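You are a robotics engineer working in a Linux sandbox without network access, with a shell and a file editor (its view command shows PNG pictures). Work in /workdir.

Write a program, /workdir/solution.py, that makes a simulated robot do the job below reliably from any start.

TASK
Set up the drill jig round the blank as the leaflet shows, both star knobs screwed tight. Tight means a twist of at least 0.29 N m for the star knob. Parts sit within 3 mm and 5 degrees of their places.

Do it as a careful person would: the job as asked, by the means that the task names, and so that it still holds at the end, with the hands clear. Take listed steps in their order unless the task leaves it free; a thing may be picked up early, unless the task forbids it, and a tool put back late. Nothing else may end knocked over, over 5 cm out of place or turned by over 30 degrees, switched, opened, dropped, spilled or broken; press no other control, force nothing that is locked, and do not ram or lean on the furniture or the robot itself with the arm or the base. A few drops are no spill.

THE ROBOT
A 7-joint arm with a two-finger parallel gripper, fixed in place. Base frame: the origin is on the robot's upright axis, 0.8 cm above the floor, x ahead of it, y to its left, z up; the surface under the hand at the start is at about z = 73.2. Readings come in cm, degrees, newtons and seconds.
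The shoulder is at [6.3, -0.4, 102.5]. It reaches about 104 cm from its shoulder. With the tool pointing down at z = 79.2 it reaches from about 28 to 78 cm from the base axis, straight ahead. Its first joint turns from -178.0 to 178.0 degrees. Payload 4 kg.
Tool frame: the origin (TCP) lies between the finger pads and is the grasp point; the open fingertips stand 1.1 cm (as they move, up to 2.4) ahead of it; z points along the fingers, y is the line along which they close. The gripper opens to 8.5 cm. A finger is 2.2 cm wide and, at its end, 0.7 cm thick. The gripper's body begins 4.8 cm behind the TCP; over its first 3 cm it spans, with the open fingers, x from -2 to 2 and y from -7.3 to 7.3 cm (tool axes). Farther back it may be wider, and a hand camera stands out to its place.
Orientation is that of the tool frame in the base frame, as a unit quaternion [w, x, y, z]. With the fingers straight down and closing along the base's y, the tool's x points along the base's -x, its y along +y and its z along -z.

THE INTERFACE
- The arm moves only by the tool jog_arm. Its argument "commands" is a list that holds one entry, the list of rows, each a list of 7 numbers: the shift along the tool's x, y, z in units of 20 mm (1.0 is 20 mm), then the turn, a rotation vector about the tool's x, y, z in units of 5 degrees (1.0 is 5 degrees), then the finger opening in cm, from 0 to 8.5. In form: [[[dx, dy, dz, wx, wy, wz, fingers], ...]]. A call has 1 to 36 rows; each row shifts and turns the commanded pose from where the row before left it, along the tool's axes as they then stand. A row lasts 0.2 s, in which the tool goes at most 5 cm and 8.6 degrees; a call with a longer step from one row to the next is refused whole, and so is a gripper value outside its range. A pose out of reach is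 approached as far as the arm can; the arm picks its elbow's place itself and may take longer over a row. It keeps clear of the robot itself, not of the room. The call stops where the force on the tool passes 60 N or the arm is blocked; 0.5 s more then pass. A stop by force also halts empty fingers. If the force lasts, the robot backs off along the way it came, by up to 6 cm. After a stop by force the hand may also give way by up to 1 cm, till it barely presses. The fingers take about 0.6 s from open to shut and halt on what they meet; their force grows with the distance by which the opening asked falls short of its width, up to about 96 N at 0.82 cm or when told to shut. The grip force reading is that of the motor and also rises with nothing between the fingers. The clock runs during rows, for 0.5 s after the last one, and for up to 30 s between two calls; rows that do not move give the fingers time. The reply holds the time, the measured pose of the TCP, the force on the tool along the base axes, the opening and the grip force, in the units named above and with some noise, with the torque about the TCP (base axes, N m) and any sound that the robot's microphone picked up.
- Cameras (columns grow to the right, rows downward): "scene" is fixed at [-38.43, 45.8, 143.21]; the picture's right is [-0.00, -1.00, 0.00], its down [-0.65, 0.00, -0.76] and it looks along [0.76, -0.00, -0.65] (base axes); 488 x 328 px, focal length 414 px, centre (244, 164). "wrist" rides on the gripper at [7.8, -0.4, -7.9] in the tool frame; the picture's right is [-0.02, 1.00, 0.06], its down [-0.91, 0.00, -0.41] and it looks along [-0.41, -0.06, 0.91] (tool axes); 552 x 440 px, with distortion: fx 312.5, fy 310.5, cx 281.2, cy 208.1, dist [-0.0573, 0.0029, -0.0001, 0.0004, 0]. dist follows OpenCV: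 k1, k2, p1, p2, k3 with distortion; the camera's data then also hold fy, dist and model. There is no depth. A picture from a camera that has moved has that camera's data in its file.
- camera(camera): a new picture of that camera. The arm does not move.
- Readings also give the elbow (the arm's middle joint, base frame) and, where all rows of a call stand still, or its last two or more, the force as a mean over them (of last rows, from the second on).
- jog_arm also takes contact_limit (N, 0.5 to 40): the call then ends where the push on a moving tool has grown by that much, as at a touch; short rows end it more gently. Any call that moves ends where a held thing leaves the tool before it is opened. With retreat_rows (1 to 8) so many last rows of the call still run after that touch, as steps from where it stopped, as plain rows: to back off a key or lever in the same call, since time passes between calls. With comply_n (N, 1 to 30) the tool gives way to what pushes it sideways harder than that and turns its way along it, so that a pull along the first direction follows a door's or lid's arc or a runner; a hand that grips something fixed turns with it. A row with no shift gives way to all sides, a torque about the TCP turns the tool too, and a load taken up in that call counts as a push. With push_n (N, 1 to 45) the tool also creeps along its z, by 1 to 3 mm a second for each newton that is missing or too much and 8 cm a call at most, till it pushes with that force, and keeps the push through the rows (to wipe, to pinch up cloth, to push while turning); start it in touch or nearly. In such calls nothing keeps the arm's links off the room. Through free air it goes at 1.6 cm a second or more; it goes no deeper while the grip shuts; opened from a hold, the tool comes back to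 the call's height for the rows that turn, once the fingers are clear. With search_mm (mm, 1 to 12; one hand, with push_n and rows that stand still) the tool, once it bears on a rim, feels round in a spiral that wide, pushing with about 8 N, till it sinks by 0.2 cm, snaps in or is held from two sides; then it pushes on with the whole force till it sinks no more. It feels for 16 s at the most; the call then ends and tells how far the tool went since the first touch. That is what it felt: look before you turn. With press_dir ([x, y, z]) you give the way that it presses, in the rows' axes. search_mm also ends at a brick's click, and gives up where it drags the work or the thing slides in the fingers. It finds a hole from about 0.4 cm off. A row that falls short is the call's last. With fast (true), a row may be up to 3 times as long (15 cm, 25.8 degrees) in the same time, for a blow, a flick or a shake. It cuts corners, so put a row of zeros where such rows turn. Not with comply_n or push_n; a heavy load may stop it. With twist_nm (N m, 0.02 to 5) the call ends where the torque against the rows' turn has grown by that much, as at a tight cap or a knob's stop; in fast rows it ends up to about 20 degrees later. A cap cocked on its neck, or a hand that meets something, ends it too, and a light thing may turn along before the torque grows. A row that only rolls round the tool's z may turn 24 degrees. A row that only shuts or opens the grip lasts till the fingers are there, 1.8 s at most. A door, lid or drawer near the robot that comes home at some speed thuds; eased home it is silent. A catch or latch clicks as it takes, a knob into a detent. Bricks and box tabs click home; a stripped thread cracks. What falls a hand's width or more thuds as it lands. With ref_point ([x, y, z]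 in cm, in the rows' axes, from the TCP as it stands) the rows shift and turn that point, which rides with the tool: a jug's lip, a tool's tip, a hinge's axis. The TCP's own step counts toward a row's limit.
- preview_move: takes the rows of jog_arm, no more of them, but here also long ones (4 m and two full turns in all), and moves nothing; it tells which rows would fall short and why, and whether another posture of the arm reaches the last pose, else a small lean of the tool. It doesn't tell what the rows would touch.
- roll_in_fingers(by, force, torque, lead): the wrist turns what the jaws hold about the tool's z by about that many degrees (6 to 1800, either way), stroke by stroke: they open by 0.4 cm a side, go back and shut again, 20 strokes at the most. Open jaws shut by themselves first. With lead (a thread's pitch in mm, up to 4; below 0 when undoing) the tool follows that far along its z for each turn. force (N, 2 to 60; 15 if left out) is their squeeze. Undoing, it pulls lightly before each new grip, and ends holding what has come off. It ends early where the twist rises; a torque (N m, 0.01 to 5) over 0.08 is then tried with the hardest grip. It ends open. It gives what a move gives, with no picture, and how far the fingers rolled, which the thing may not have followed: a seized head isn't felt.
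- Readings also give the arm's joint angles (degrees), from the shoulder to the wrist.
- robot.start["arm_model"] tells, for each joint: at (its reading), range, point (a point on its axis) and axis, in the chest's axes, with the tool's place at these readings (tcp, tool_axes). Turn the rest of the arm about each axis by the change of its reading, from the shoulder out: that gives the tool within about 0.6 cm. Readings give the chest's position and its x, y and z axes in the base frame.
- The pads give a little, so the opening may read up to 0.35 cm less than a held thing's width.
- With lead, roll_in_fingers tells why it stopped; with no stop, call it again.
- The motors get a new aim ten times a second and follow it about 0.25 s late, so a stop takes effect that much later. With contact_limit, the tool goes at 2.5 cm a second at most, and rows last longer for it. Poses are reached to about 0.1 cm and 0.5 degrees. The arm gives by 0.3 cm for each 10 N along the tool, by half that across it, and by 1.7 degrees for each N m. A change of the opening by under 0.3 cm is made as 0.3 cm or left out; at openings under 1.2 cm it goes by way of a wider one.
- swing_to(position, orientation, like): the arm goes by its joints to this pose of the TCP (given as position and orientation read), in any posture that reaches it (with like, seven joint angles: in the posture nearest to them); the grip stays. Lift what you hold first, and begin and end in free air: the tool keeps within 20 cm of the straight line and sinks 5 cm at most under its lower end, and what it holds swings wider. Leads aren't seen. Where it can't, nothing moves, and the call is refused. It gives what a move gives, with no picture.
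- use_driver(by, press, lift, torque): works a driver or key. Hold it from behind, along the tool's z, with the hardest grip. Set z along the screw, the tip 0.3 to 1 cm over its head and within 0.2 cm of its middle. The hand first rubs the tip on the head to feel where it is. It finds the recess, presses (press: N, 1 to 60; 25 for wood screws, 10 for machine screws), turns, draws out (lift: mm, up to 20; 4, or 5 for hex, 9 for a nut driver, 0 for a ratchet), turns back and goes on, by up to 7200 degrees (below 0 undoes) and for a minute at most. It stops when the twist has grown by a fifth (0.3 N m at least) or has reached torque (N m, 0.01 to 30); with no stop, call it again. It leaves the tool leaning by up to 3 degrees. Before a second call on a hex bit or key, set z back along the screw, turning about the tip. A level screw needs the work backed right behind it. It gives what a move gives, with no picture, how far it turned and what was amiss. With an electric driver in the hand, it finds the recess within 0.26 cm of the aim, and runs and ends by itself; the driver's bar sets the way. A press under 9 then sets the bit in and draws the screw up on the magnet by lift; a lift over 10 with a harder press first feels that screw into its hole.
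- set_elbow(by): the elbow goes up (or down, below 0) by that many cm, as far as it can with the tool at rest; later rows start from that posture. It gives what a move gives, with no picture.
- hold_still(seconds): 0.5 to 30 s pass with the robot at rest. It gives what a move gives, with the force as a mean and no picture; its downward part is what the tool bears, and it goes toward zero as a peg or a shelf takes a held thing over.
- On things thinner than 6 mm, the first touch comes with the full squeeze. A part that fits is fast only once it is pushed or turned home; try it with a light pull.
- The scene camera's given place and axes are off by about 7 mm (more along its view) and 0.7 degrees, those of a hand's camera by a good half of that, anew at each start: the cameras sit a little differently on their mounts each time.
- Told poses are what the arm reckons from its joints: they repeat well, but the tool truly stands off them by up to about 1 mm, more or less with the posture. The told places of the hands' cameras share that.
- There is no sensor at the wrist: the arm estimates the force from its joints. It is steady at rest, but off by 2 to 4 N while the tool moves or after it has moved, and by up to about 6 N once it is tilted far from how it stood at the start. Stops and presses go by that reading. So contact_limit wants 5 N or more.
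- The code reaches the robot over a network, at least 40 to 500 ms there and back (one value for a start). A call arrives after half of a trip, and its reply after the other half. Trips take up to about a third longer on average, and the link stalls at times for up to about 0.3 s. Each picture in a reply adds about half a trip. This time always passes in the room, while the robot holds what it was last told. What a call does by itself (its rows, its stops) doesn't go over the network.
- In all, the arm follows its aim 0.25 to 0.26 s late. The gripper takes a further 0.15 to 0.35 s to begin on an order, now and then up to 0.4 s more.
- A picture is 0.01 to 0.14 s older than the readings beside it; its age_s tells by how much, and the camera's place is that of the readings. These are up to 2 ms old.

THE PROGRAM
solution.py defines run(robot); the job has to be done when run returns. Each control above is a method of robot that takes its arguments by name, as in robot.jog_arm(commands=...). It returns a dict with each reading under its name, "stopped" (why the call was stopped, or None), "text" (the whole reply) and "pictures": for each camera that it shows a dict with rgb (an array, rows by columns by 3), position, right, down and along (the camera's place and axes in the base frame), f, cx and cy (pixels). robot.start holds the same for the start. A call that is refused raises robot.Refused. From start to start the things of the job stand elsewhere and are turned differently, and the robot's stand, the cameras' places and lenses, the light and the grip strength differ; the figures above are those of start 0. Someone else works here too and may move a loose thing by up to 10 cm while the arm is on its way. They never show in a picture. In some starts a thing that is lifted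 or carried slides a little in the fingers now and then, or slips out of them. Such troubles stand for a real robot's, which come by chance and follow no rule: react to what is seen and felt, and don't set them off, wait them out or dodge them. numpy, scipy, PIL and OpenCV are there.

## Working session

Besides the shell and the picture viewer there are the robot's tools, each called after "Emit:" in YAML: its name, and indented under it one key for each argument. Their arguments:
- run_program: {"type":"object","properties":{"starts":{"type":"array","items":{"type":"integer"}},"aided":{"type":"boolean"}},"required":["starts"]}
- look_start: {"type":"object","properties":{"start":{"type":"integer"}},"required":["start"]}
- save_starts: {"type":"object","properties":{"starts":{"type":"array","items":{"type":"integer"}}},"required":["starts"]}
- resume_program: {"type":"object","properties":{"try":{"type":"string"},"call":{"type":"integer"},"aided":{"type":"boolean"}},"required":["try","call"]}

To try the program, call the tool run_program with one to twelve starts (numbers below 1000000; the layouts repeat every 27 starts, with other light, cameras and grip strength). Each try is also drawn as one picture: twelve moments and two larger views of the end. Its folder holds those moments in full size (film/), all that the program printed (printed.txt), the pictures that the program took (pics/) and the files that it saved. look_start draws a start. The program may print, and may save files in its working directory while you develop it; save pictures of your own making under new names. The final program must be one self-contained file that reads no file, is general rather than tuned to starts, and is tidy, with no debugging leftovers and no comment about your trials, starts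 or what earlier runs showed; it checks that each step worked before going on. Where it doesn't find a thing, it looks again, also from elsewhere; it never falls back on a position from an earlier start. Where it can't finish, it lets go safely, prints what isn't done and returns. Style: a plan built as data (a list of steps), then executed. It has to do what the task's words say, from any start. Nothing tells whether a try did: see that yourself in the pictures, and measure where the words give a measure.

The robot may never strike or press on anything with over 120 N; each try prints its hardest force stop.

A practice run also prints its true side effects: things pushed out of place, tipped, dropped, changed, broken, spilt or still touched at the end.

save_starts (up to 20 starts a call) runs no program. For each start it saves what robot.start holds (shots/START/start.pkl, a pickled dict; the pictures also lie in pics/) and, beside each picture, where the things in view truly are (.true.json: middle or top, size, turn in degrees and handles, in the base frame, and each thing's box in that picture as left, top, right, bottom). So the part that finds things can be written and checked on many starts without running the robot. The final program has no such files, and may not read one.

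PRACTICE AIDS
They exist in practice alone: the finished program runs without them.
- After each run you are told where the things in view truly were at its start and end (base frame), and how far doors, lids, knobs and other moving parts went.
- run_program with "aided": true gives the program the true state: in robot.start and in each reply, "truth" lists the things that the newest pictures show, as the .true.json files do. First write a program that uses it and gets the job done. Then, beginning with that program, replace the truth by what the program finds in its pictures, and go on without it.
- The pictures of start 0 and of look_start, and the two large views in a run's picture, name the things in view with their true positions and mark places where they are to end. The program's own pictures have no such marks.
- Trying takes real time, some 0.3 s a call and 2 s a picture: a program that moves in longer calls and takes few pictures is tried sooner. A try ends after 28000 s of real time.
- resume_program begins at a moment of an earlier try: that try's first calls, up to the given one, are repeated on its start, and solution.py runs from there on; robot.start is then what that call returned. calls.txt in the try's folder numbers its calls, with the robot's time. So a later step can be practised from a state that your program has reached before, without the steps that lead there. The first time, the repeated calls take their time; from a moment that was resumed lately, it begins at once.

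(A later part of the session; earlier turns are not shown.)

```bash
cd /workdir && cat > /tmp/m.py <<'E'
from PIL import Image
a=Image.open('runs/003_start4/pics/000_scene.png'); b=Image.open('runs/003_start4/pics/000_wrist.png')
a=a.resize((a.width*2,a.height*2),Image.LANCZOS); b=b.resize((b.width*3//2,b.height*3//2),Image.LANCZOS)
M=Image.new('RGB',(a.width+b.width,max(a.height,b.height))); M.paste(a,(0,0)); M.paste(b,(a.width,0)); M.save('/tmp/x.png')
for b in range(1,3):
    ims=[Image.open(f'shots/{i}/pics/000_scene.png') for i in range(b*9,b*9+9)]
    w,h=ims[0].size
    M=Image.new('RGB',(w*3,h*3))
    for i,im in enumerate(ims): M.paste(im,((i%3)*w,(i//3)*h))
    M.save(f'/tmp/sc{b}.png')
E
python3 /tmp/m.py
cat > /tmp/c.py <<'E'
import pickle, json, numpy as np, os
np.set_printoptions(precision=2,suppress=True,linewidth=250)
for i in range(27):
    t=json.load(open(f'shots/{i}/pics/000_scene.true.json'))['things']
    b=t[0]; z0=b['foot_top_z'][0]
    seen={}
    for x in t[1:]:
        seen.setdefault(x['name'],[]).append(x)
    print(i,z0,b['size'][0],' | '.join('%s %s %s'%(k[:5],' '.join(map(str,v[0]['size'][(1 if v[0]['size'][0]==v[0]['size'][1] else 0):])),','.join('%d'%u['tilt'] for u in v)+('@%.1f'%(v[0]['foot_top_z'][0]-z0) if k[:3] in('bus','thi') else '')) for k,v in sorted(seen.items())), [x['name'][0] for x in t if 'drill' in x['name']])
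E
python3 /tmp/c.py
```

```text
0 73.2 20.9 alumi 12.7 5.0 1.1 0 | black 2.2 2.2 0,0 | bush  19.8 3.7 0.9 0@1.2 | gold  2.0 2.2 0,0 | locat 1.7 3.1 0,0 | rest  1.7 2.2 0,0 | space 2.1 2.8 0,0 | star  3.7 2.9 0 | thick 2.6 0.5 0,0@1.6 ['g', 'b', 'b', 'g']
1 74.9 24.0 alumi 14.6 5.8 1.3 0 | black 2.6 2.5 0,0 | bush  22.7 4.3 1.1 0@1.2 | gold  2.3 2.5 0,0 | locat 1.9 3.5 0,0 | rest  1.9 2.5 0,0 | space 2.4 3.2 0,0 | star  4.3 3.4 0 | thick 3.0 0.5 0,0@1.4 ['g', 'b', 'b', 'g']
2 74.2 23.3 alumi 14.2 5.6 1.2 0 | black 2.5 2.4 0,0 | bush  22.1 4.2 1.0 0@1.2 | gold  2.2 2.4 0,0 | locat 1.8 3.4 0,0 | rest  1.8 2.4 0,0 | space 2.3 3.1 0,0 | star  4.2 3.3 0 | thick 2.9 0.5 0,0@1.4 ['g', 'b', 'b', 'g']
3 74.0 21.7 alumi 13.1 5.2 1.2 0 | black 2.3 2.2 0,0 | bush  20.5 3.9 1.0 0@1.2 | gold  2.0 2.2 0,0 | locat 1.7 3.2 0,0 | rest  1.7 2.2 0,0 | space 2.1 2.9 0,0 | star  3.9 3.0 0 | thick 2.7 0.5 0,0@1.5 ['g', 'b', 'b', 'g']
4 74.8 23.5 alumi 14.3 5.7 1.3 0 | black 2.5 2.4 0,0 | bush  22.2 4.2 1.0 0@1.0 | gold  2.2 2.4 0,0 | locat 1.9 3.5 0,0 | rest  1.9 2.4 0,0 | space 2.3 3.1 0,0 | star  4.2 3.3 0 | thick 2.9 0.5 0,0@1.4 ['g', 'b', 'b', 'g']
5 74.0 22.6 alumi 13.7 5.5 1.2 0 | black 2.4 2.3 0,0 | bush  21.4 4.0 1.0 0@1.1 | gold  2.1 2.3 0,0 | locat 1.8 3.3 0,0 | rest  1.8 2.3 0,0 | space 2.2 3.0 0,0 | star  4.0 3.2 0 | thick 2.8 0.5 0,0@1.5 ['g', 'b', 'b', 'g']
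6 74.8 22.5 alumi 13.6 5.4 1.2 0 | black 2.4 2.3 0,0 | bush  21.3 4.0 1.0 0@1.2 | gold  2.1 2.3 0,0 | locat 1.8 3.3 0,0 | rest  1.8 2.3 0,0 | space 2.2 3.0 0,0 | star  4.0 3.2 0 | thick 2.8 0.5 0,0@1.6 ['g', 'b', 'b', 'g']
7 73.9 21.9 alumi 13.3 5.3 1.2 0 | black 2.3 2.2 0,0 | bush  20.7 3.9 1.0 0@1.3 | gold  2.1 2.2 0,0 | locat 1.7 3.2 0,0 | rest  1.7 2.2 0,0 | space 2.2 2.9 0,0 | star  3.9 3.1 0 | thick 2.7 0.5 0,0@1.5 ['g', 'b', 'b', 'g']
8 74.5 24.1 alumi 14.6 5.8 1.3 0 | black 2.6 2.5 0,0 | bush  22.8 4.3 1.1 0@1.1 | gold  2.3 2.5 0,0 | locat 1.9 3.5 0,0 | rest  1.9 2.5 0,0 | space 2.4 3.2 0,0 | star  4.3 3.4 0 | thick 3.0 0.5 0,0@1.5 ['g', 'b', 'b', 'g']
9 74.7 21.9 alumi 13.3 5.3 1.2 0 | black 2.3 2.3 0,0 | bush  20.8 3.9 1.0 0@1.1 | gold  2.1 2.3 0,0 | locat 1.7 3.2 0,0 | rest  1.7 2.3 0,0 | space 2.2 2.9 0,0 | star  3.9 3.1 0 | thick 2.7 0.5 0,0@1.4 ['g', 'b', 'b', 'g']
10 73.9 21.9 alumi 13.3 5.3 1.2 0 | black 2.3 2.3 0,0 | bush  20.8 3.9 1.0 0@1.1 | gold  2.1 2.3 0,0 | locat 1.7 3.2 0,0 | rest  1.7 2.3 0,0 | space 2.2 2.9 0,0 | star  3.9 3.1 0 | thick 2.7 0.5 0,0@1.5 ['g', 'b', 'b', 'g']
11 73.1 23.5 alumi 14.3 5.7 1.3 0 | black 2.5 2.4 0,0 | bush  22.2 4.2 1.0 0@1.1 | gold  2.2 2.4 0,0 | locat 1.9 3.5 0,0 | rest  1.9 2.4 0,0 | space 2.3 3.1 0,0 | star  4.2 3.3 0 | thick 2.9 0.5 0,0@1.5 ['g', 'b', 'b', 'g']
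12 74.4 21.8 alumi 13.3 5.3 1.2 0 | black 2.3 2.2 0,0 | bush  20.7 3.9 1.0 0@1.2 | gold  2.0 2.2 0,0 | locat 1.7 3.2 0,0 | rest  1.7 2.2 0,0 | space 2.1 2.9 0,0 | star  3.9 3.1 0 | thick 2.7 0.5 0,0@1.4 ['g', 'b', 'b', 'g']
13 74.2 22.8 alumi 13.8 5.5 1.2 0 | black 2.4 2.3 0,0 | bush  21.5 4.1 1.0 0@1.2 | gold  2.1 2.3 0,0 | locat 1.8 3.4 0,0 | rest  1.8 2.3 0,0 | space 2.2 3.0 0,0 | star  4.1 3.2 0 | thick 2.8 0.5 0,0@1.4 ['g', 'b', 'b', 'g']
14 74.0 21.4 alumi 13.0 5.2 1.1 0 | black 2.3 2.2 0,0 | bush  20.3 3.8 1.0 0@1.3 | gold  2.0 2.2 0,0 | locat 1.7 3.2 0,0 | rest  1.7 2.2 0,0 | space 2.1 2.9 0,0 | star  3.8 3.0 0 | thick 2.7 0.5 0,0@1.5 ['g', 'b', 'b', 'g']
15 74.9 24.3 alumi 14.7 5.8 1.3 0 | black 2.6 2.5 0,0 | bush  23.0 4.3 1.1 0@1.2 | gold  2.3 2.5 0,0 | locat 1.9 3.6 0,0 | rest  1.9 2.5 0,0 | space 2.4 3.2 0,0 | star  4.3 3.4 0 | thick 3.0 0.5 0,1@1.6 ['g', 'b', 'b', 'g']
16 73.7 22.9 alumi 13.9 5.5 1.2 0 | black 2.5 2.4 0,0 | bush  21.7 4.1 1.0 0@1.2 | gold  2.2 2.4 0,0 | locat 1.8 3.4 0,0 | rest  1.8 2.4 0,0 | space 2.3 3.1 0,0 | star  4.1 3.2 0 | thick 2.9 0.5 0,0@1.4 ['g', 'b', 'b', 'g']
17 73.4 23.5 alumi 14.3 5.7 1.3 0 | black 2.5 2.4 0,0 | bush  22.3 4.2 1.1 0@1.2 | gold  2.2 2.4 0,0 | locat 1.9 3.5 0,0 | rest  1.9 2.4 0,0 | space 2.3 3.2 0,0 | star  4.2 3.3 0 | thick 2.9 0.5 0,0@1.4 ['g', 'b', 'b', 'g']
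18 74.1 24.0 alumi 14.6 5.8 1.3 0 | black 2.6 2.5 0,0 | bush  22.7 4.3 1.1 0@1.2 | gold  2.3 2.5 0,0 | locat 1.9 3.5 0,0 | rest  1.9 2.5 0,0 | space 2.4 3.2 0,0 | star  4.3 3.4 0 | thick 3.0 0.5 0,0@1.6 ['g', 'b', 'b', 'g']
19 73.6 21.2 alumi 12.9 5.1 1.1 0 | black 2.3 2.2 0,0 | bush  20.1 3.8 0.9 0@1.2 | gold  2.0 2.2 0,0 | locat 1.7 3.1 0,0 | rest  1.7 2.2 0,0 | space 2.1 2.8 0,0 | star  3.8 3.0 0 | thick 2.7 0.5 0,0@1.5 ['g', 'b', 'b', 'g']
20 73.7 21.4 alumi 13.0 5.2 1.1 0 | black 2.3 2.2 0,0 | bush  20.3 3.8 1.0 0@1.3 | gold  2.0 2.2 0,0 | locat 1.7 3.2 0,0 | rest  1.7 2.2 0,0 | space 2.1 2.9 0,0 | star  3.8 3.0 0 | thick 2.7 0.5 0,0@1.6 ['g', 'b', 'b', 'g']
21 74.6 21.9 alumi 13.3 5.3 1.2 0 | black 2.4 2.3 0,0 | bush  20.8 3.9 1.0 0@1.2 | gold  2.1 2.3 0,0 | locat 1.7 3.2 0,0 | rest  1.7 2.3 0,0 | space 2.2 2.9 0,0 | star  3.9 3.1 0 | thick 2.7 0.5 0,0@1.5 ['g', 'b', 'b', 'g']
22 73.8 22.1 alumi 13.4 5.3 1.2 0 | black 2.4 2.3 0,0 | bush  20.9 3.9 1.0 0@1.3 | gold  2.1 2.3 0,0 | locat 1.7 3.3 0,0 | rest  1.7 2.3 0,0 | space 2.2 3.0 0,0 | star  3.9 3.1 0 | thick 2.8 0.5 0,0@1.6 ['g', 'b', 'b', 'g']
23 74.5 23.2 alumi 14.1 5.6 1.2 0 | black 2.5 2.4 0,0 | bush  21.9 4.1 1.0 0@1.1 | gold  2.2 2.4 0,0 | locat 1.8 3.4 0,0 | rest  1.8 2.4 0,0 | space 2.3 3.1 0,0 | star  4.1 3.3 0 | thick 2.9 0.5 0,0@1.5 ['g', 'b', 'b', 'g']
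24 74.1 21.8 alumi 13.2 5.2 1.2 0 | black 2.3 2.2 0,0 | bush  20.6 3.9 1.0 0@1.3 | gold  2.0 2.2 0,0 | locat 1.7 3.2 0,0 | rest  1.7 2.2 0,0 | space 2.1 2.9 0,0 | star  3.9 3.1 0 | thick 2.7 0.5 0,0@1.4 ['g', 'b', 'b', 'g']
25 75.0 21.6 alumi 13.1 5.2 1.2 0 | black 2.3 2.2 0,0 | bush  20.5 3.9 1.0 0@1.2 | gold  2.0 2.2 0,0 | locat 1.7 3.2 0,0 | rest  1.7 2.2 0,0 | space 2.1 2.9 0,0 | star  3.9 3.0 0 | thick 2.7 0.5 0,0@1.4 ['g', 'b', 'b', 'g']
26 75.0 22.1 alumi 13.4 5.3 1.2 0 | black 2.4 2.3 0,0 | bush  20.9 3.9 1.0 0@1.1 | gold  2.1 2.3 0,0 | locat 1.7 3.2 0,0 | rest  1.7 2.3 0,0 | space 2.2 3.0 0,0 | star  3.9 3.1 0 | thick 2.8 0.5 0,0@1.5 ['g', 'b', 'b', 'g']
```

View /tmp/x.png

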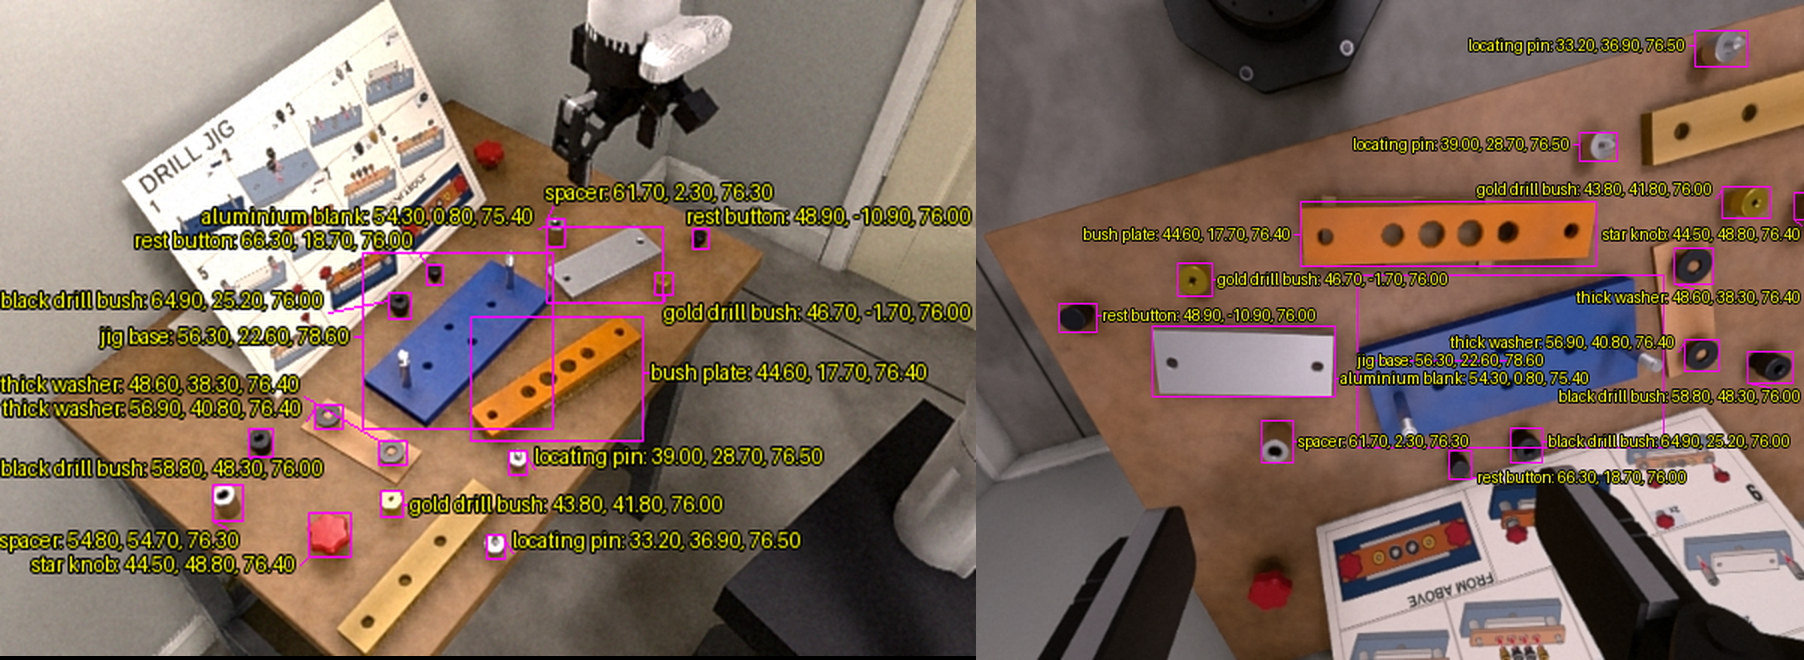

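View /tmp/sc1.png

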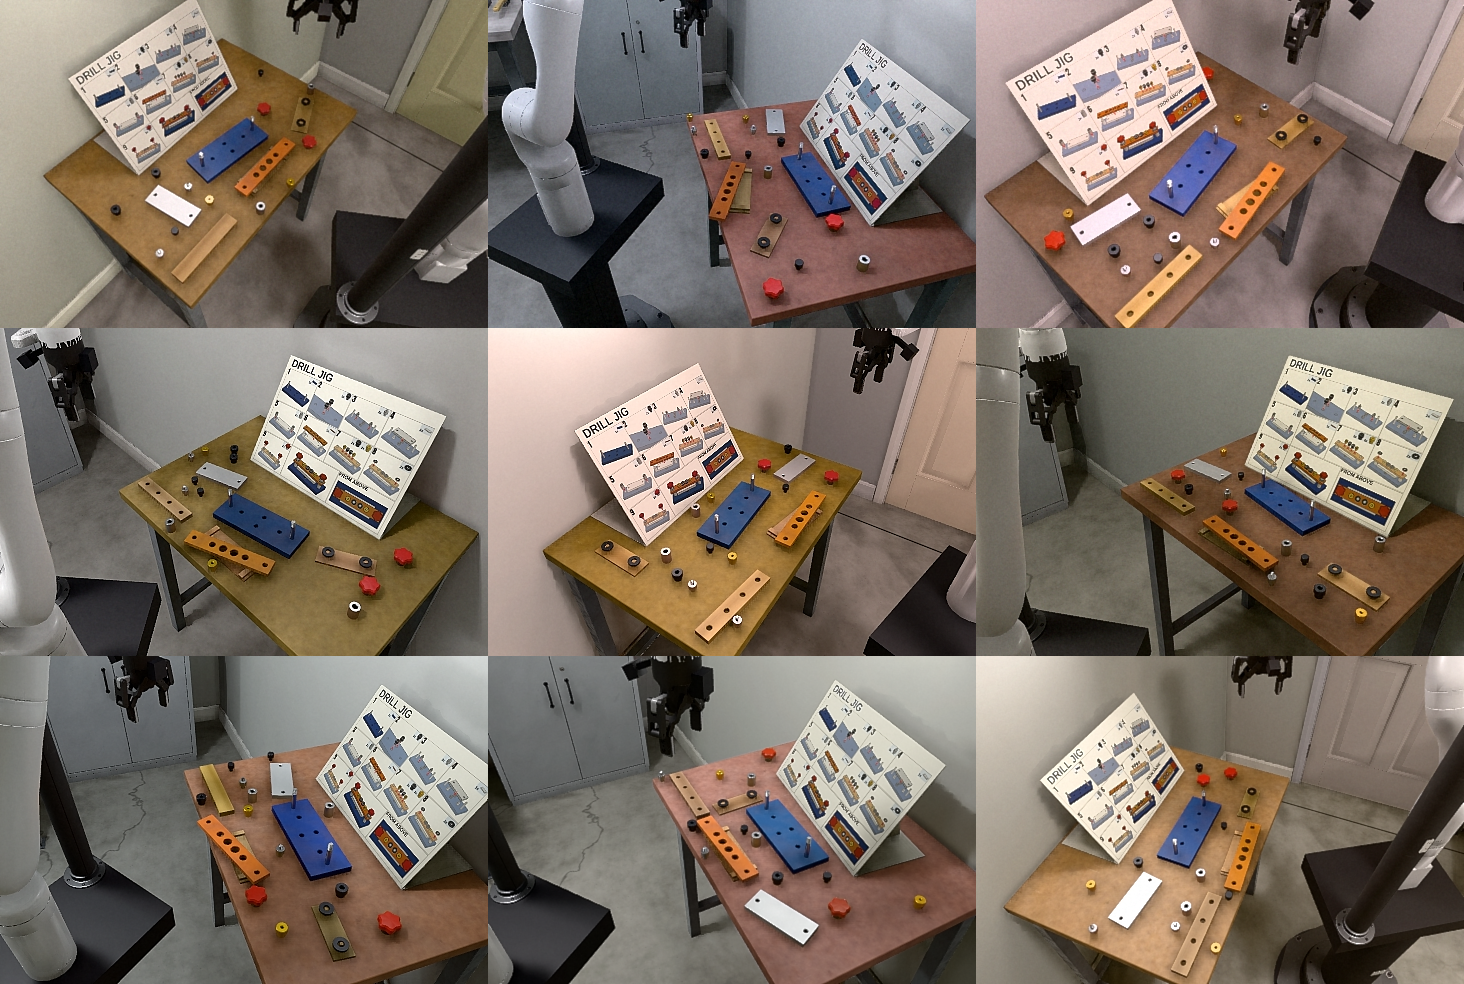

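View /tmp/sc2.png

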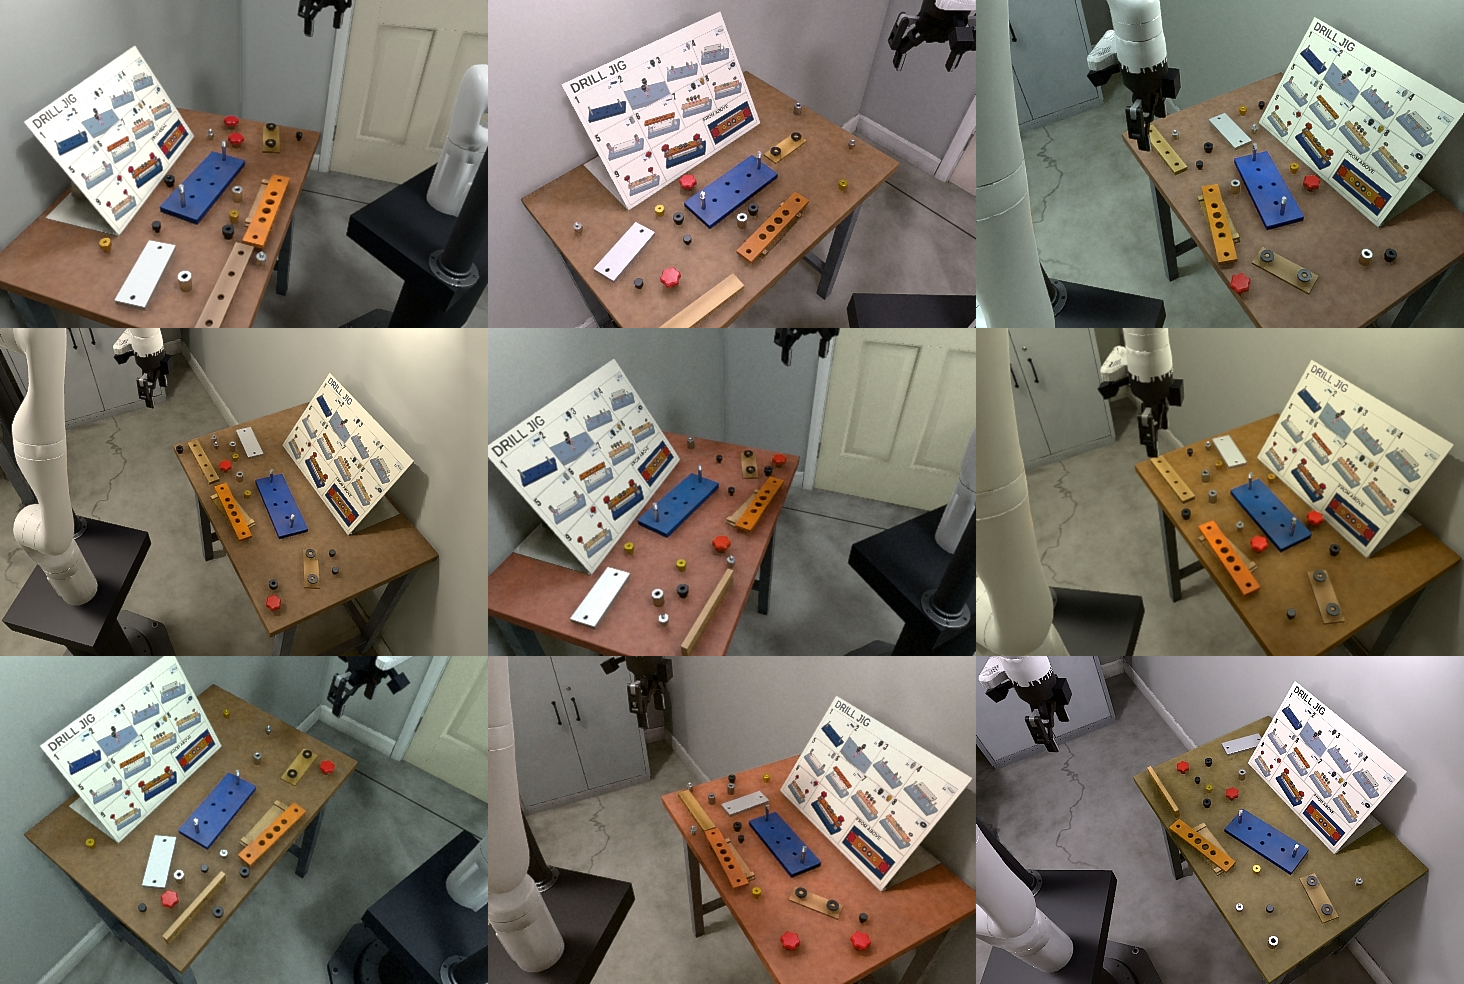

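```bash
mkdir -p /workdir/dev && cd /workdir && cat > dev/basic.py <<'E'
import numpy as np, cv2, pickle, time
from scipy.spatial.transform import Rotation as Rot
np.set_printoptions(precision=3,suppress=True,linewidth=200)
def q2R(q): return Rot.from_quat([q[1],q[2],q[3],q[0]]).as_matrix()
def Rz(a): return Rot.from_euler('z',a,degrees=True).as_matrix()
def Ry(a): return Rot.from_euler('y',a,degrees=True).as_matrix()
DOWN=np.diag([-1.,1,-1])
def toolR(head,tilt=0):
    # head: direction in which the camera looks / fingers lean
    return Rz(head)@Ry(-tilt)@DOWN
class Arm:
    def __init__(s,robot):
        s.r=robot; s.up(robot.start); s.grip=8.5; s.log=[]
        w=robot.start['pictures'].get('wrist')
        if w is not None:
            s.cp=s.R.T@(w['position']-s.p); s.cR=s.R.T@np.array([w['right'],w['down'],w['along']]).T
    def up(s,o):
        s.o=o; s.p=np.array(o['position'],float); s.R=q2R(o['orientation']); return o
    def rows(s,p,R,step=4.5,turn=8,p0=None,R0=None):
        p0=s.p if p0 is None else p0; R0=s.R if R0 is None else R0
        rv=Rot.from_matrix(R0.T@R).as_rotvec(degrees=True); d=np.array(p)-p0
        n=max(1,int(np.ceil(max(np.linalg.norm(d)/step,np.linalg.norm(rv)/turn))))
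        out=[]
        for i in range(n):
            Ri=R0@Rot.from_rotvec(rv*i/n,degrees=True).as_matrix()
            out.append([*(Ri.T@d/n/2),*(rv/n/5),s.grip])
        return [[float(v) for v in r] for r in out]
    def go(s,p,R=None,step=4.5,still=0,**k):
        R=s.R if R is None else R
        rows=s.rows(p,R,step)+[[0,0,0,0,0,0,s.grip]]*still
        for i in range(0,len(rows),36):
            o=s.up(s.r.jog_arm(commands=[rows[i:i+36]],**k))
        print('go',np.array(p),'err',s.p-p,Rot.from_matrix(R.T@s.R).as_rotvec(degrees=True),o['stopped'],'F',o['wrist_force'],'op',o['opening'],'t',o['t'],list(o.get('pictures',{})))
        return o
    def hand(s,g,n=1):
        s.grip=g; o=s.up(s.r.jog_arm(commands=[[[0,0,0,0,0,0,g]]*n])); print('hand',g,o['opening'],o['grasp_force'],o['wrist_force'],s.p); return o
    def snap(s,tag='',cam='wrist'):
        o=s.r.camera(camera=cam); s.log.append((tag,o)); return o
    def aim(s,target,dist,head,tilt):
        R=toolR(head,tilt); c=np.array(target)-dist*(R@s.cR[:,2]); return c-R@s.cp,R
    def save(s): pickle.dump(s.log,open('log.pkl','wb'))
E
cat > /tmp/l.py <<'E'
import pickle,numpy as np
s=pickle.load(open('shots/0/start.pkl','rb'))['pictures']['scene']
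def ray(u,v): return s['along']+s['right']*(u-s['cx'])/s['f']+s['down']*(v-s['cy'])/s['f']
def hit(u,v,z): d=ray(u,v); return s['position']+d*(z-s['position'][2])/d[2]
a=hit(108,201,73.2); b=hit(230,123,73.2); print(a,b,np.linalg.norm(a-b))
e=(b-a)/np.linalg.norm(b-a)
for (u,v),o in (((38,80),a),((185,22),b)):
    d=ray(u,v); t=((o-s['position'])@e)/(d@e); P=s['position']+t*d; print(P,P-o,np.linalg.norm((P-o)[:2]))
for u,v in ((11,197),(349,142),(155,330)): print(hit(u,v,73.2))
E
python3 /tmp/l.py
```

```text
[30.66788928 77.71215125 73.2       ] [62.8496315  49.57287891 73.2       ] 42.74907227268862
[41.20753473 89.76591544 99.43842172] [10.53964546 12.05376419 26.23842172] 16.011788079640382
[73.33775306 61.56771731 99.47771796] [10.48812156 11.9948384  26.27771796] 15.933513173392125
[ 32.08920244 101.22306303  73.2       ]
[53.45623717 16.17774339 73.2       ]
[-1.41311586 61.46171477 73.2       ]
```

```bash
cd /workdir && cat dev/basic.py > solution.py && cat >> solution.py <<'E'
def run(robot):
    a=Arm(robot); print(robot.start.get('truth'))
    H=48.8; e=Rz(H)@[0,1,0]; upv=Rz(H)@[0.52,0,0.85]; c=np.array([52,69.6,86.3])
    p,R=a.aim(c,36,H,30); a.go(p,R); print(a.o['text']); print(a.o.keys()); a.snap('leaf')
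    for du,dv in ((10,6),(-10,6),(-10,-6),(10,-6)):
        p,R=a.aim(c+du*e+dv*upv,21,H,30); a.go(p,R); a.snap('leaf')
    def view(t,d,h,tilt,tag):
        p,R=a.aim(t,d,h,tilt); print(robot.preview_move(commands=[a.rows(p,R,400,360)])['text']); 
        a.go([*a.p[:2],max(a.p[2],90)]); a.go([*p[:2],max(p[2],90)],R); a.go(p,R); a.snap(tag)
    view([42.3,53,75],24,H,0,'base')
    view([42.3,53,76],24,H,30,'base')
    view([25,65,75],21,75,0,'parts')
    view([25,65,75],23,75,40,'parts')
    view([5.5,62,75],17,90,40,'button')
    view([50,34,75],22,38,40,'bushes')
    view([50,34,75],20,38,0,'bushes')
    view([36.2,44.5,75],22,H,0,'plate')
    view([15.4,72.7,75],20,83,10,'blank')
    a.save()
E
```

```text
(no output)
```

Emit:
run_program:
  starts: [0]
  aided: true

```text
start 0: the program ran to its end; ended at 54 s after 55 calls; force stops 0; side effects: none; picture: runs/004_start0/film.png
truly, at the start (base frame, cm): jig base middle [42.3, 53.0, 76.7], turned -41.0 degrees; locating pin middle [69.6, 44.5, 74.8], turned -61.0 degrees; rest button middle [5.5, 62.1, 74.3], turned 57.0 degrees; locating pin middle [27.7, 57.7, 74.8], turned -15.0 degrees; rest button middle [56.0, 45.5, 74.3], turned -102.0 degrees; aluminium blank middle [15.4, 72.7, 73.8], turned 39.0 degrees; bush plate middle [36.2, 44.5, 74.9], turned 138.0 degrees; gold drill bush middle [26.8, 63.6, 74.3], turned -7.0 degrees; black drill bush middle [44.7, 30.4, 74.3], turned 65.0 degrees; black drill bush middle [49.2, 31.2, 74.3], turned 178.0 degrees; gold drill bush middle [41.7, 63.1, 74.3], turned 85.0 degrees; spacer middle [41.2, 66.6, 74.7], turned -61.0 degrees; thick washer middle [51.3, 39.3, 75.0], turned 126.0 degrees; spacer middle [19.1, 64.9, 74.7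], turned -161.0 degrees; thick washer middle [55.8, 32.2, 75.0], turned -77.0 degrees; star knob middle [28.1, 69.0, 74.7], turned -165.0 degrees
truly, at the end (base frame, cm): jig base middle [42.3, 53.0, 76.7], turned -41.0 degrees; locating pin middle [69.6, 44.5, 74.8], turned -61.0 degrees; rest button middle [5.5, 62.1, 74.3], turned 57.0 degrees; locating pin middle [27.7, 57.7, 74.8], turned -15.0 degrees; rest button middle [56.0, 45.5, 74.3], turned -102.0 degrees; aluminium blank middle [15.4, 72.7, 73.8], turned 39.0 degrees; bush plate middle [36.2, 44.5, 74.9], turned 138.0 degrees; gold drill bush middle [26.8, 63.6, 74.3], turned -7.0 degrees; black drill bush middle [44.7, 30.4, 74.3], turned 65.0 degrees; black drill bush middle [49.2, 31.2, 74.3], turned 178.0 degrees; gold drill bush middle [41.7, 63.1, 74.3], turned 85.0 degrees; spacer middle [41.2, 66.6, 74.7], turned -61.0 degrees; thick washer middle [51.3, 39.3, 75.0], turned 126.0 degrees; spacer middle [19.1, 64.9, 74.7], turned -161.0 degrees; thick washer middle [55.8, 32.2, 75.0], turned -77.0 degrees; star knob middle [28.1, 69.0, 74.7], turned -165.0 degrees
.046  0.09 ] [-0.161  0.021 -0.046] None F [1.2, -1.3, -0.6] op 8.53 t 20.9 []
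go [23.213 64.636 86.285] err [0.087 0.044 0.015] [-0.182 -0.139 -0.137] None F [-0.2, -0.4, -0.7] op 8.53 t 22.5 []
every row is in reach
go [23.3  64.68 90.  ] err [-0.11  0.02 -0.07] [0. 0. 0.] None F [0.4, -1.0, -0.6] op 8.53 t 23.5 []
go [20.805 56.109 90.   ] err [0.035 0.011 0.11 ] [ 0.257 -0.154  0.312] None F [0.7, -3.2, 0.2] op 8.53 t 26.4 []
go [20.805 56.109 83.994] err [ 0.005  0.001 -0.134] [-0.046  0.05  -0.113] None F [0.5, -2.9, 0.1] op 8.53 t 28.2 []
every row is in reach
go [20.81 56.11 90.  ] err [-0.04  0.    0.06] [0.14  0.073 0.12 ] None F [0.2, -2.3, 0.6] op 8.53 t 29.4 []
go [ 4.107 57.715 90.   ] err [-0.127 -0.175 -0.13 ] [-0.007  0.055 -0.256] None F [-0.3, -2.8, -0.3] op 8.53 t 32.3 []
go [ 4.107 57.715 81.378] err [0.133 0.095 0.072] [-0.159 -0.098 -0.201] None F [0.4, -3.1, 0.3] op 8.53 t 33.3 []
every row is in reach
go [ 4.24 57.81 90.  ] err [-0.02  0.03  0.04] [ 0.02   0.076 -0.18 ] None F [1.3, -3.0, 1.2] op 8.53 t 35.2 []
go [42.044 29.93  90.   ] err [-37.824  27.94    0.01 ] [-33.52   -0.058 -40.053] stopped in row 1: the arm was blocked (arm near the robot's body); the commanded pose is now the measured one F [-0.5, -3.1, 0.5] op 8.53 t 35.9 []
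go [42.044 29.93  83.558] err [0.016 0.1   0.002] [ 0.128  0.106 -0.034] None F [2.0, -2.9, 0.3] op 8.53 t 39.4 []
every row is in reach
go [42.06 30.03 90.  ] err [ 0.05 -0.06 -0.04] [0. 0. 0.] None F [0.8, -2.7, -0.2] op 8.53 t 41.4 []
go [48.712 34.989 90.   ] err [0.038 0.101 0.09 ] [-0.037  0.108 -0.066] None F [0.5, 0.2, -0.1] op 8.53 t 44.0 []
go [48.712 34.989 85.374] err [ 0.028 -0.099 -0.004] [ 0.108  0.037 -0.174] None F [-0.4, -1.1, -0.3] op 8.53 t 45.7 []
every row is in reach
go [48.74 34.89 90.  ] err [-0.04 -0.01 -0.04] [-0.071 -0.146  0.   ] None F [0.8, -0.3, -1.0] op 8.53 t 46.9 []
go [34.123 44.695 90.   ] err [ 0.037 -0.035  0.01 ] [ 0.256 -0.01   0.491] None F [1.0, 0.4, 0.3] op 8.53 t 48.3 []
go [34.123 44.695 87.196] err [-0.023  0.125  0.054] [-0.161 -0.199 -0.23 ] None F [-0.5, -1.0, -0.3] op 8.53 t 49.1 []
every row is in reach
go [34.1  44.82 90.  ] err [ 0.02 -0.07 -0.01] [-0.104 -0.048  0.104] None F [0.2, -1.5, -1.2] op 8.53 t 50.2 []
go [13.571 70.707 90.   ] err [-0.101 -0.037  0.08 ] [-0.054  0.17  -0.243] None F [-0.5, -1.6, 0.2] op 8.53 t 52.8 []
go [13.571 70.707 85.146] err [-0.051 -0.027 -0.046] [-0.129  0.256 -0.237] None F [0.1, -1.6, -0.2] op 8.53 t 53.9 []
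```

```bash
cd /workdir; ls runs/004_start0 runs/004_start0/*/; cut -c1-400 runs/004_start0/printed.txt | head -40; head -5 runs/004_start0/calls.txt | cut -c1-300
cat > dev/mont.py <<'E'
import sys
from PIL import Image
out,cols,scale=sys.argv[1],int(sys.argv[2]),float(sys.argv[3])
ims=[Image.open(f).convert('RGB') for f in sys.argv[4:]]
ims=[i.resize((int(i.width*scale),int(i.height*scale)),Image.LANCZOS) for i in ims]
w=max(i.width for i in ims);h=max(i.height for i in ims)
M=Image.new('RGB',(w*cols,h*((len(ims)+cols-1)//cols)))
for i,im in enumerate(ims): M.paste(im,((i%cols)*w,(i//cols)*h))
M.save(out)
E
python3 - <<'E'
import pickle
from PIL import Image
L=pickle.load(open('/workdir/runs/004_start0/log.pkl','rb'))
ims=[Image.fromarray(o['pictures']['wrist']['rgb']).rotate(180).resize((828,660),Image.LANCZOS) for t,o in L[1:5]]
M=Image.new('RGB',(1656,1320))
for im,p in zip(ims,((0,0),(828,0),(828,660),(0,660))): M.paste(im,p)
M.save('/tmp/x.png')
E
```

```text
runs/004_start0:
calls.txt
film
film.png
log.pkl
pics
printed.txt
solution.py

runs/004_start0/film/:
00_0s.png
01_7s.png
02_12s.png
03_18s.png
04_23s.png
05_29s.png
06_29s.png
07_35s.png
08_41s.png
09_47s.png
10_53s.png
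11_54s.png

runs/004_start0/pics/:
000_scene.json
000_scene.png
000_wrist.json
000_wrist.png
002_wrist.json
002_wrist.png
004_wrist.json
004_wrist.png
007_wrist.json
007_wrist.png
009_wrist.json
009_wrist.png
011_wrist.json
011_wrist.png
017_wrist.json
017_wrist.png
023_wrist.json
023_wrist.png
028_wrist.json
028_wrist.png
034_wrist.json
034_wrist.png
040_wrist.json
040_wrist.png
046_wrist.json
046_wrist.png
052_wrist.json
052_wrist.png
058_wrist.json
058_wrist.png
064_wrist.json
064_wrist.png
[{'name': 'jig base', 'centre': [42.3, 53.0, 76.7], 'size': [20.9, 8.4, 6.8], 'yaw': -41.0, 'tilt': 0, 'foot_top_z': [73.2, 80.1]}, {'name': 'locating pin', 'centre': [69.6, 44.5, 74.8], 'size': [1.7, 1.7, 3.1], 'yaw': -61.0, 'tilt': 0, 'foot_top_z': [73.2, 76.3]}, {'name': 'rest button', 'centre': [5.5, 62.1, 74.3], 'size': [1.7, 1.7, 2.2], 'yaw': 57.0, 'tilt': 0, 'foot_top_z': [73.2, 75.4]}, {'n
go [ 37.928  57.36  104.445] err [-0.008 -0.05   0.025] [ 0.184 -0.092  0.079] None F [0.3, -2.4, 0.1] op 8.53 t 2.9 []
t: 2.9
position: [37.92, 57.31, 104.47]
orientation: [0.237, -0.398, 0.88, 0.106]
wrist_force: [0.3, -2.4, 0.1]
moment: [0.2, 0.02, 0.2]
opening: 8.53
grasp_force: 0.0
joint angles: [53.6, 30.1, -18.4, 75.8, 24.8, 48.6, 149.3]
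elbow: [18.9, 16.49, 138.99]
joints allow a turn about the tool's z of: [360.0, -40.0]
chest position: [-0.01, 0.01, 102.48]
chest axes: [[1.0, 0.0, 0.0], [0.0, 1.0, 0.0], [0.0, 0.0, 1.0]]
dict_keys(['stopped', 'text', 't', 'position', 'orientation', 'wrist_force', 'moment', 'opening', 'grasp_force', 'joint angles', 'elbow', "joints allow a turn about the tool's z of", 'chest position', 'chest axes', 'truth', 'pictures'])
go [ 41.122  74.833 100.766] err [-0.012  0.037  0.034] [-0.376  0.095 -0.252] None F [1.1, -3.1, 0.6] op 8.53 t 4.8 []
go [ 56.171  61.66  100.766] err [-0.141 -0.05   0.004] [-0.469  0.126 -0.011] None F [-0.5, -1.6, 0.4] op 8.53 t 6.5 []
go [52.06  56.964 90.566] err [ 0.16  -0.094 -0.006] [ 0.616 -0.313  0.336] None F [0.7, -2.8, -0.6] op 8.53 t 8.0 []
go [37.012 70.138 90.566] err [ 0.038  0.042 -0.096] [ 0.173  0.052 -0.183] None F [0.8, -1.8, -0.3] op 8.53 t 10.4 []
every row is in reach
go [37.05 70.18 90.47] err [-0.09  0.07  0.06] [0. 0. 0.] None F [0.1, -2.7, -0.8] op 8.53 t 12.2 []
go [39.596 52.66  90.   ] err [ 0.014  0.    -0.05 ] [-0.057 -0.152 -0.126] None F [0.9, -0.1, -1.0] op 8.53 t 13.8 []
go [39.596 52.66  89.019] err [-0.046 -0.08  -0.019] [ 0.047 -0.104 -0.126] None F [0.7, -1.1, 0.1] op 8.53 t 14.5 []
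every row is in reach
go [39.55 52.58 90.  ] err [ 0.05  0.03 -0.02] [-0.086  0.465 -0.   ] None F [0.0, -0.8, -0.8] op 8.53 t 15.5 []
go [35.159 47.591 90.   ] err [-0.059  0.039  0.12 ] [ 0.036 -0.208  0.335] None F [0.9, -2.8, 0.6] op 8.53 t 17.2 []
go [35.159 47.591 87.122] err [-0.039  0.009 -0.062] [ 0.054  0.266 -0.26 ] None F [0.8, -1.9, -0.4] op 8.53 t 18.0 []
every row is in reach
go [35.12 47.6  90.  ] err [0.05 0.   0.  ] [ 0.147 -0.055 -0.039] None F [0.2, -2.7, 0.7] op 8.53 t 19.0 []
go [23.213 64.636 90.   ] err [-0.043 -0.046  0.09 ] [-0.161  0.021 -0.046] None F [1.2, -1.3, -0.6] op 8.53 t 20.9 []
go [23.213 64.636 86.285] err [0.087 0.044 0.015] [-0.182 -0.139 -0.137] None F [-0.2, -0.4, -0.7] op 8.53 t 22.5 []
every row is in reach
go [23.3  64.68 90.  ] err [-0.11  0.02 -0.07] [0. 0. 0.] None F [0.4, -1.0, -0.6] op 8.53 t 23.5 []
go [20.805 56.109 90.   ] err [0.035 0.011 0.11 ] [ 0.257 -0.154  0.312] None F [0.7, -3.2, 0.2] op 8.53 t 26.4 []
go [20.805 56.109 83.994] err [ 0.005  0.001 -0.134] [-0.046  0.05  -0.113] None F [0.5, -2.9, 0.1] op 8.53 t 28.2 []
every row is in reach
go [20.81 56.11 90.  ] err [-0.04  0.    0.06] [0.14  0.073 0.12 ] None F [0.2, -2.3, 0.6] op 8.53 t 29.4 []
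go [ 4.107 57.715 90.   ] err [-0.127 -0.175 -0.13 ] [-0.007  0.055 -0.256] None F [-0.3, -2.8, -0.3] op 8.53 t 32.3 []
go [ 4.107 57.715 81.378] err [0.133 0.095 0.072] [-0.159 -0.098 -0.201] None F [0.4, -3.1, 0.3] op 8.53 t 33.3 []
every row is in reach
1 2.9 s jog_arm
2 3.0 s camera
3 4.8 s jog_arm
4 4.9 s camera
5 6.5 s jog_arm
```

View /tmp/x.png

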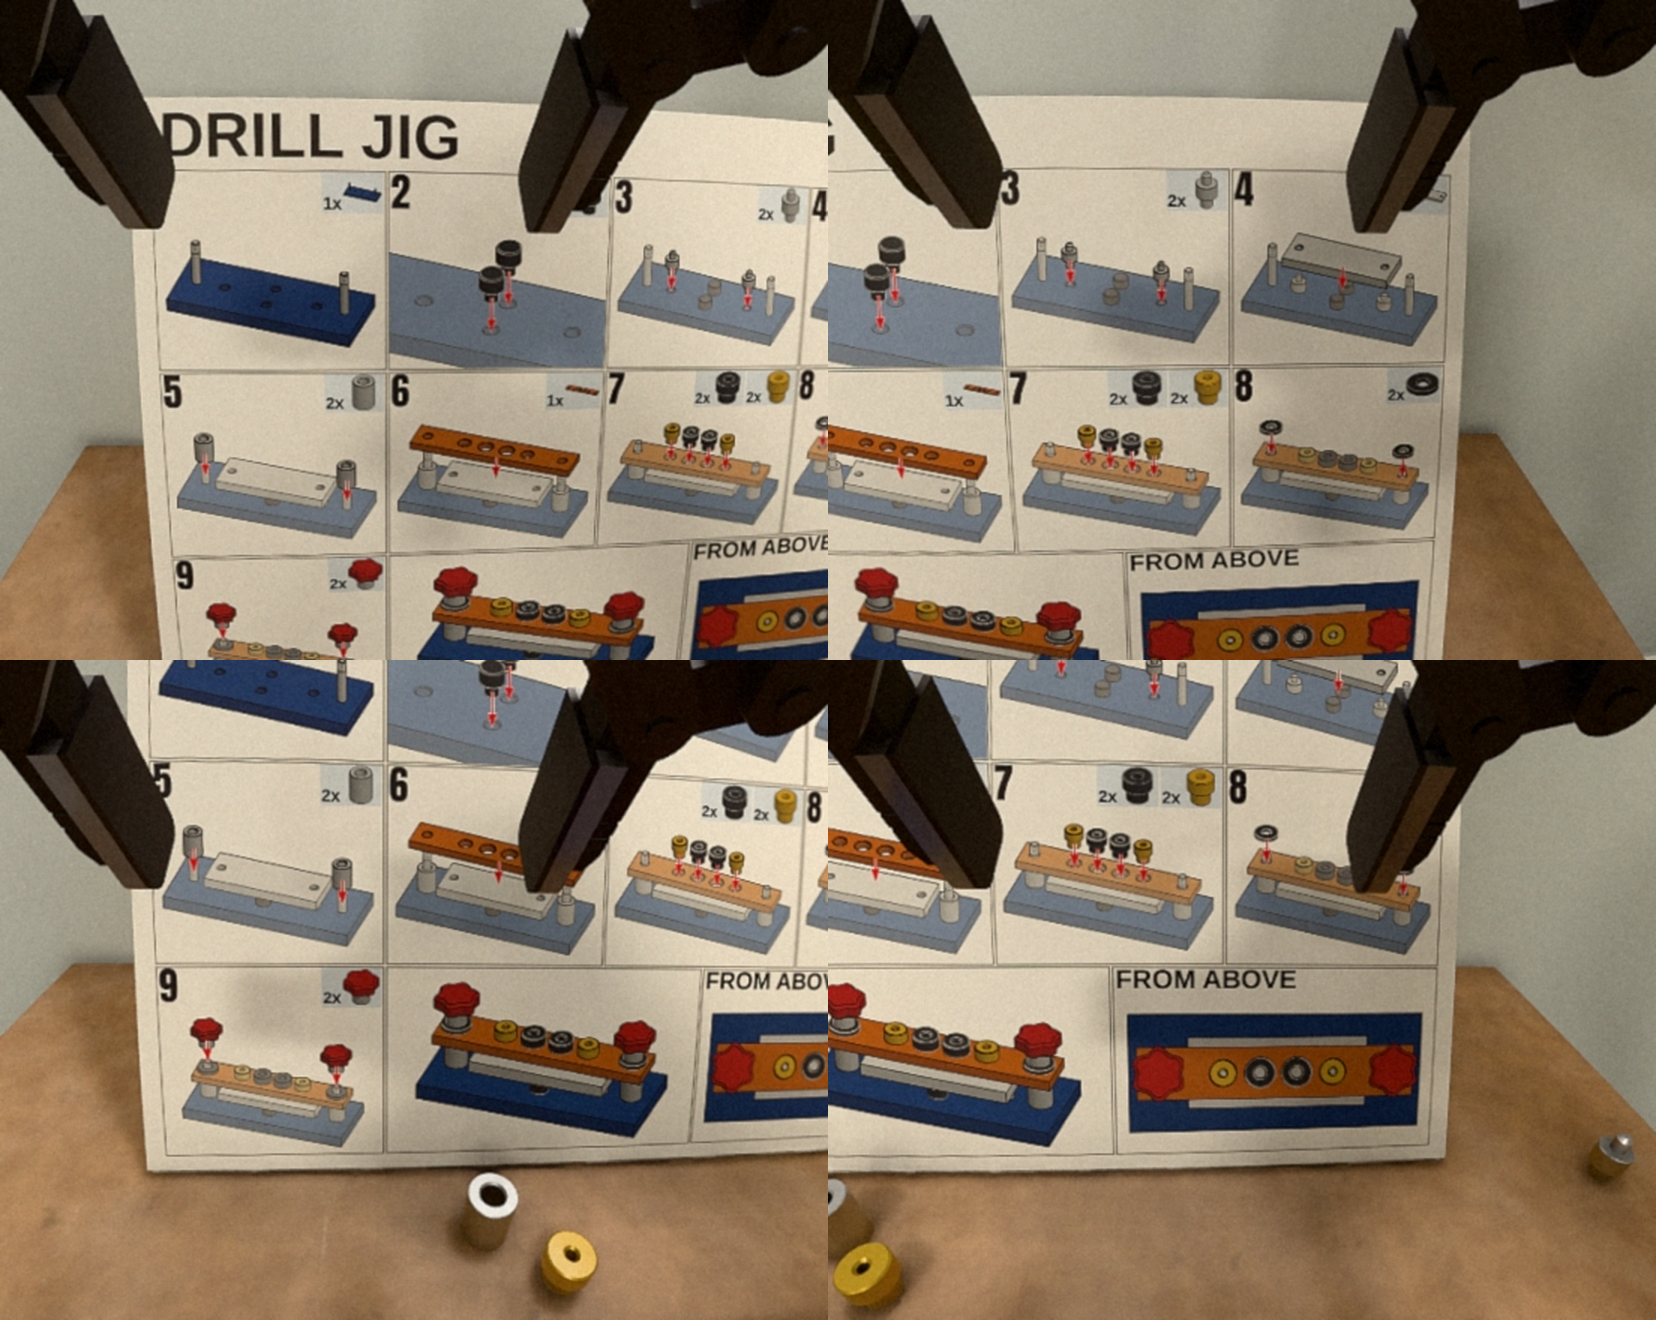

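```bash
cd /workdir && python3 - <<'E'
import pickle
from PIL import Image
L=pickle.load(open('/workdir/runs/004_start0/log.pkl','rb'))
ims=[Image.fromarray(o['pictures']['wrist']['rgb']).rotate(180) for t,o in L[5:14]]
M=Image.new('RGB',(1656,1320))
for i,im in enumerate(ims): M.paste(im,((i%3)*552,(i//3)*440))
M.save('/tmp/x.png')
E
```

```text
(no output)
```

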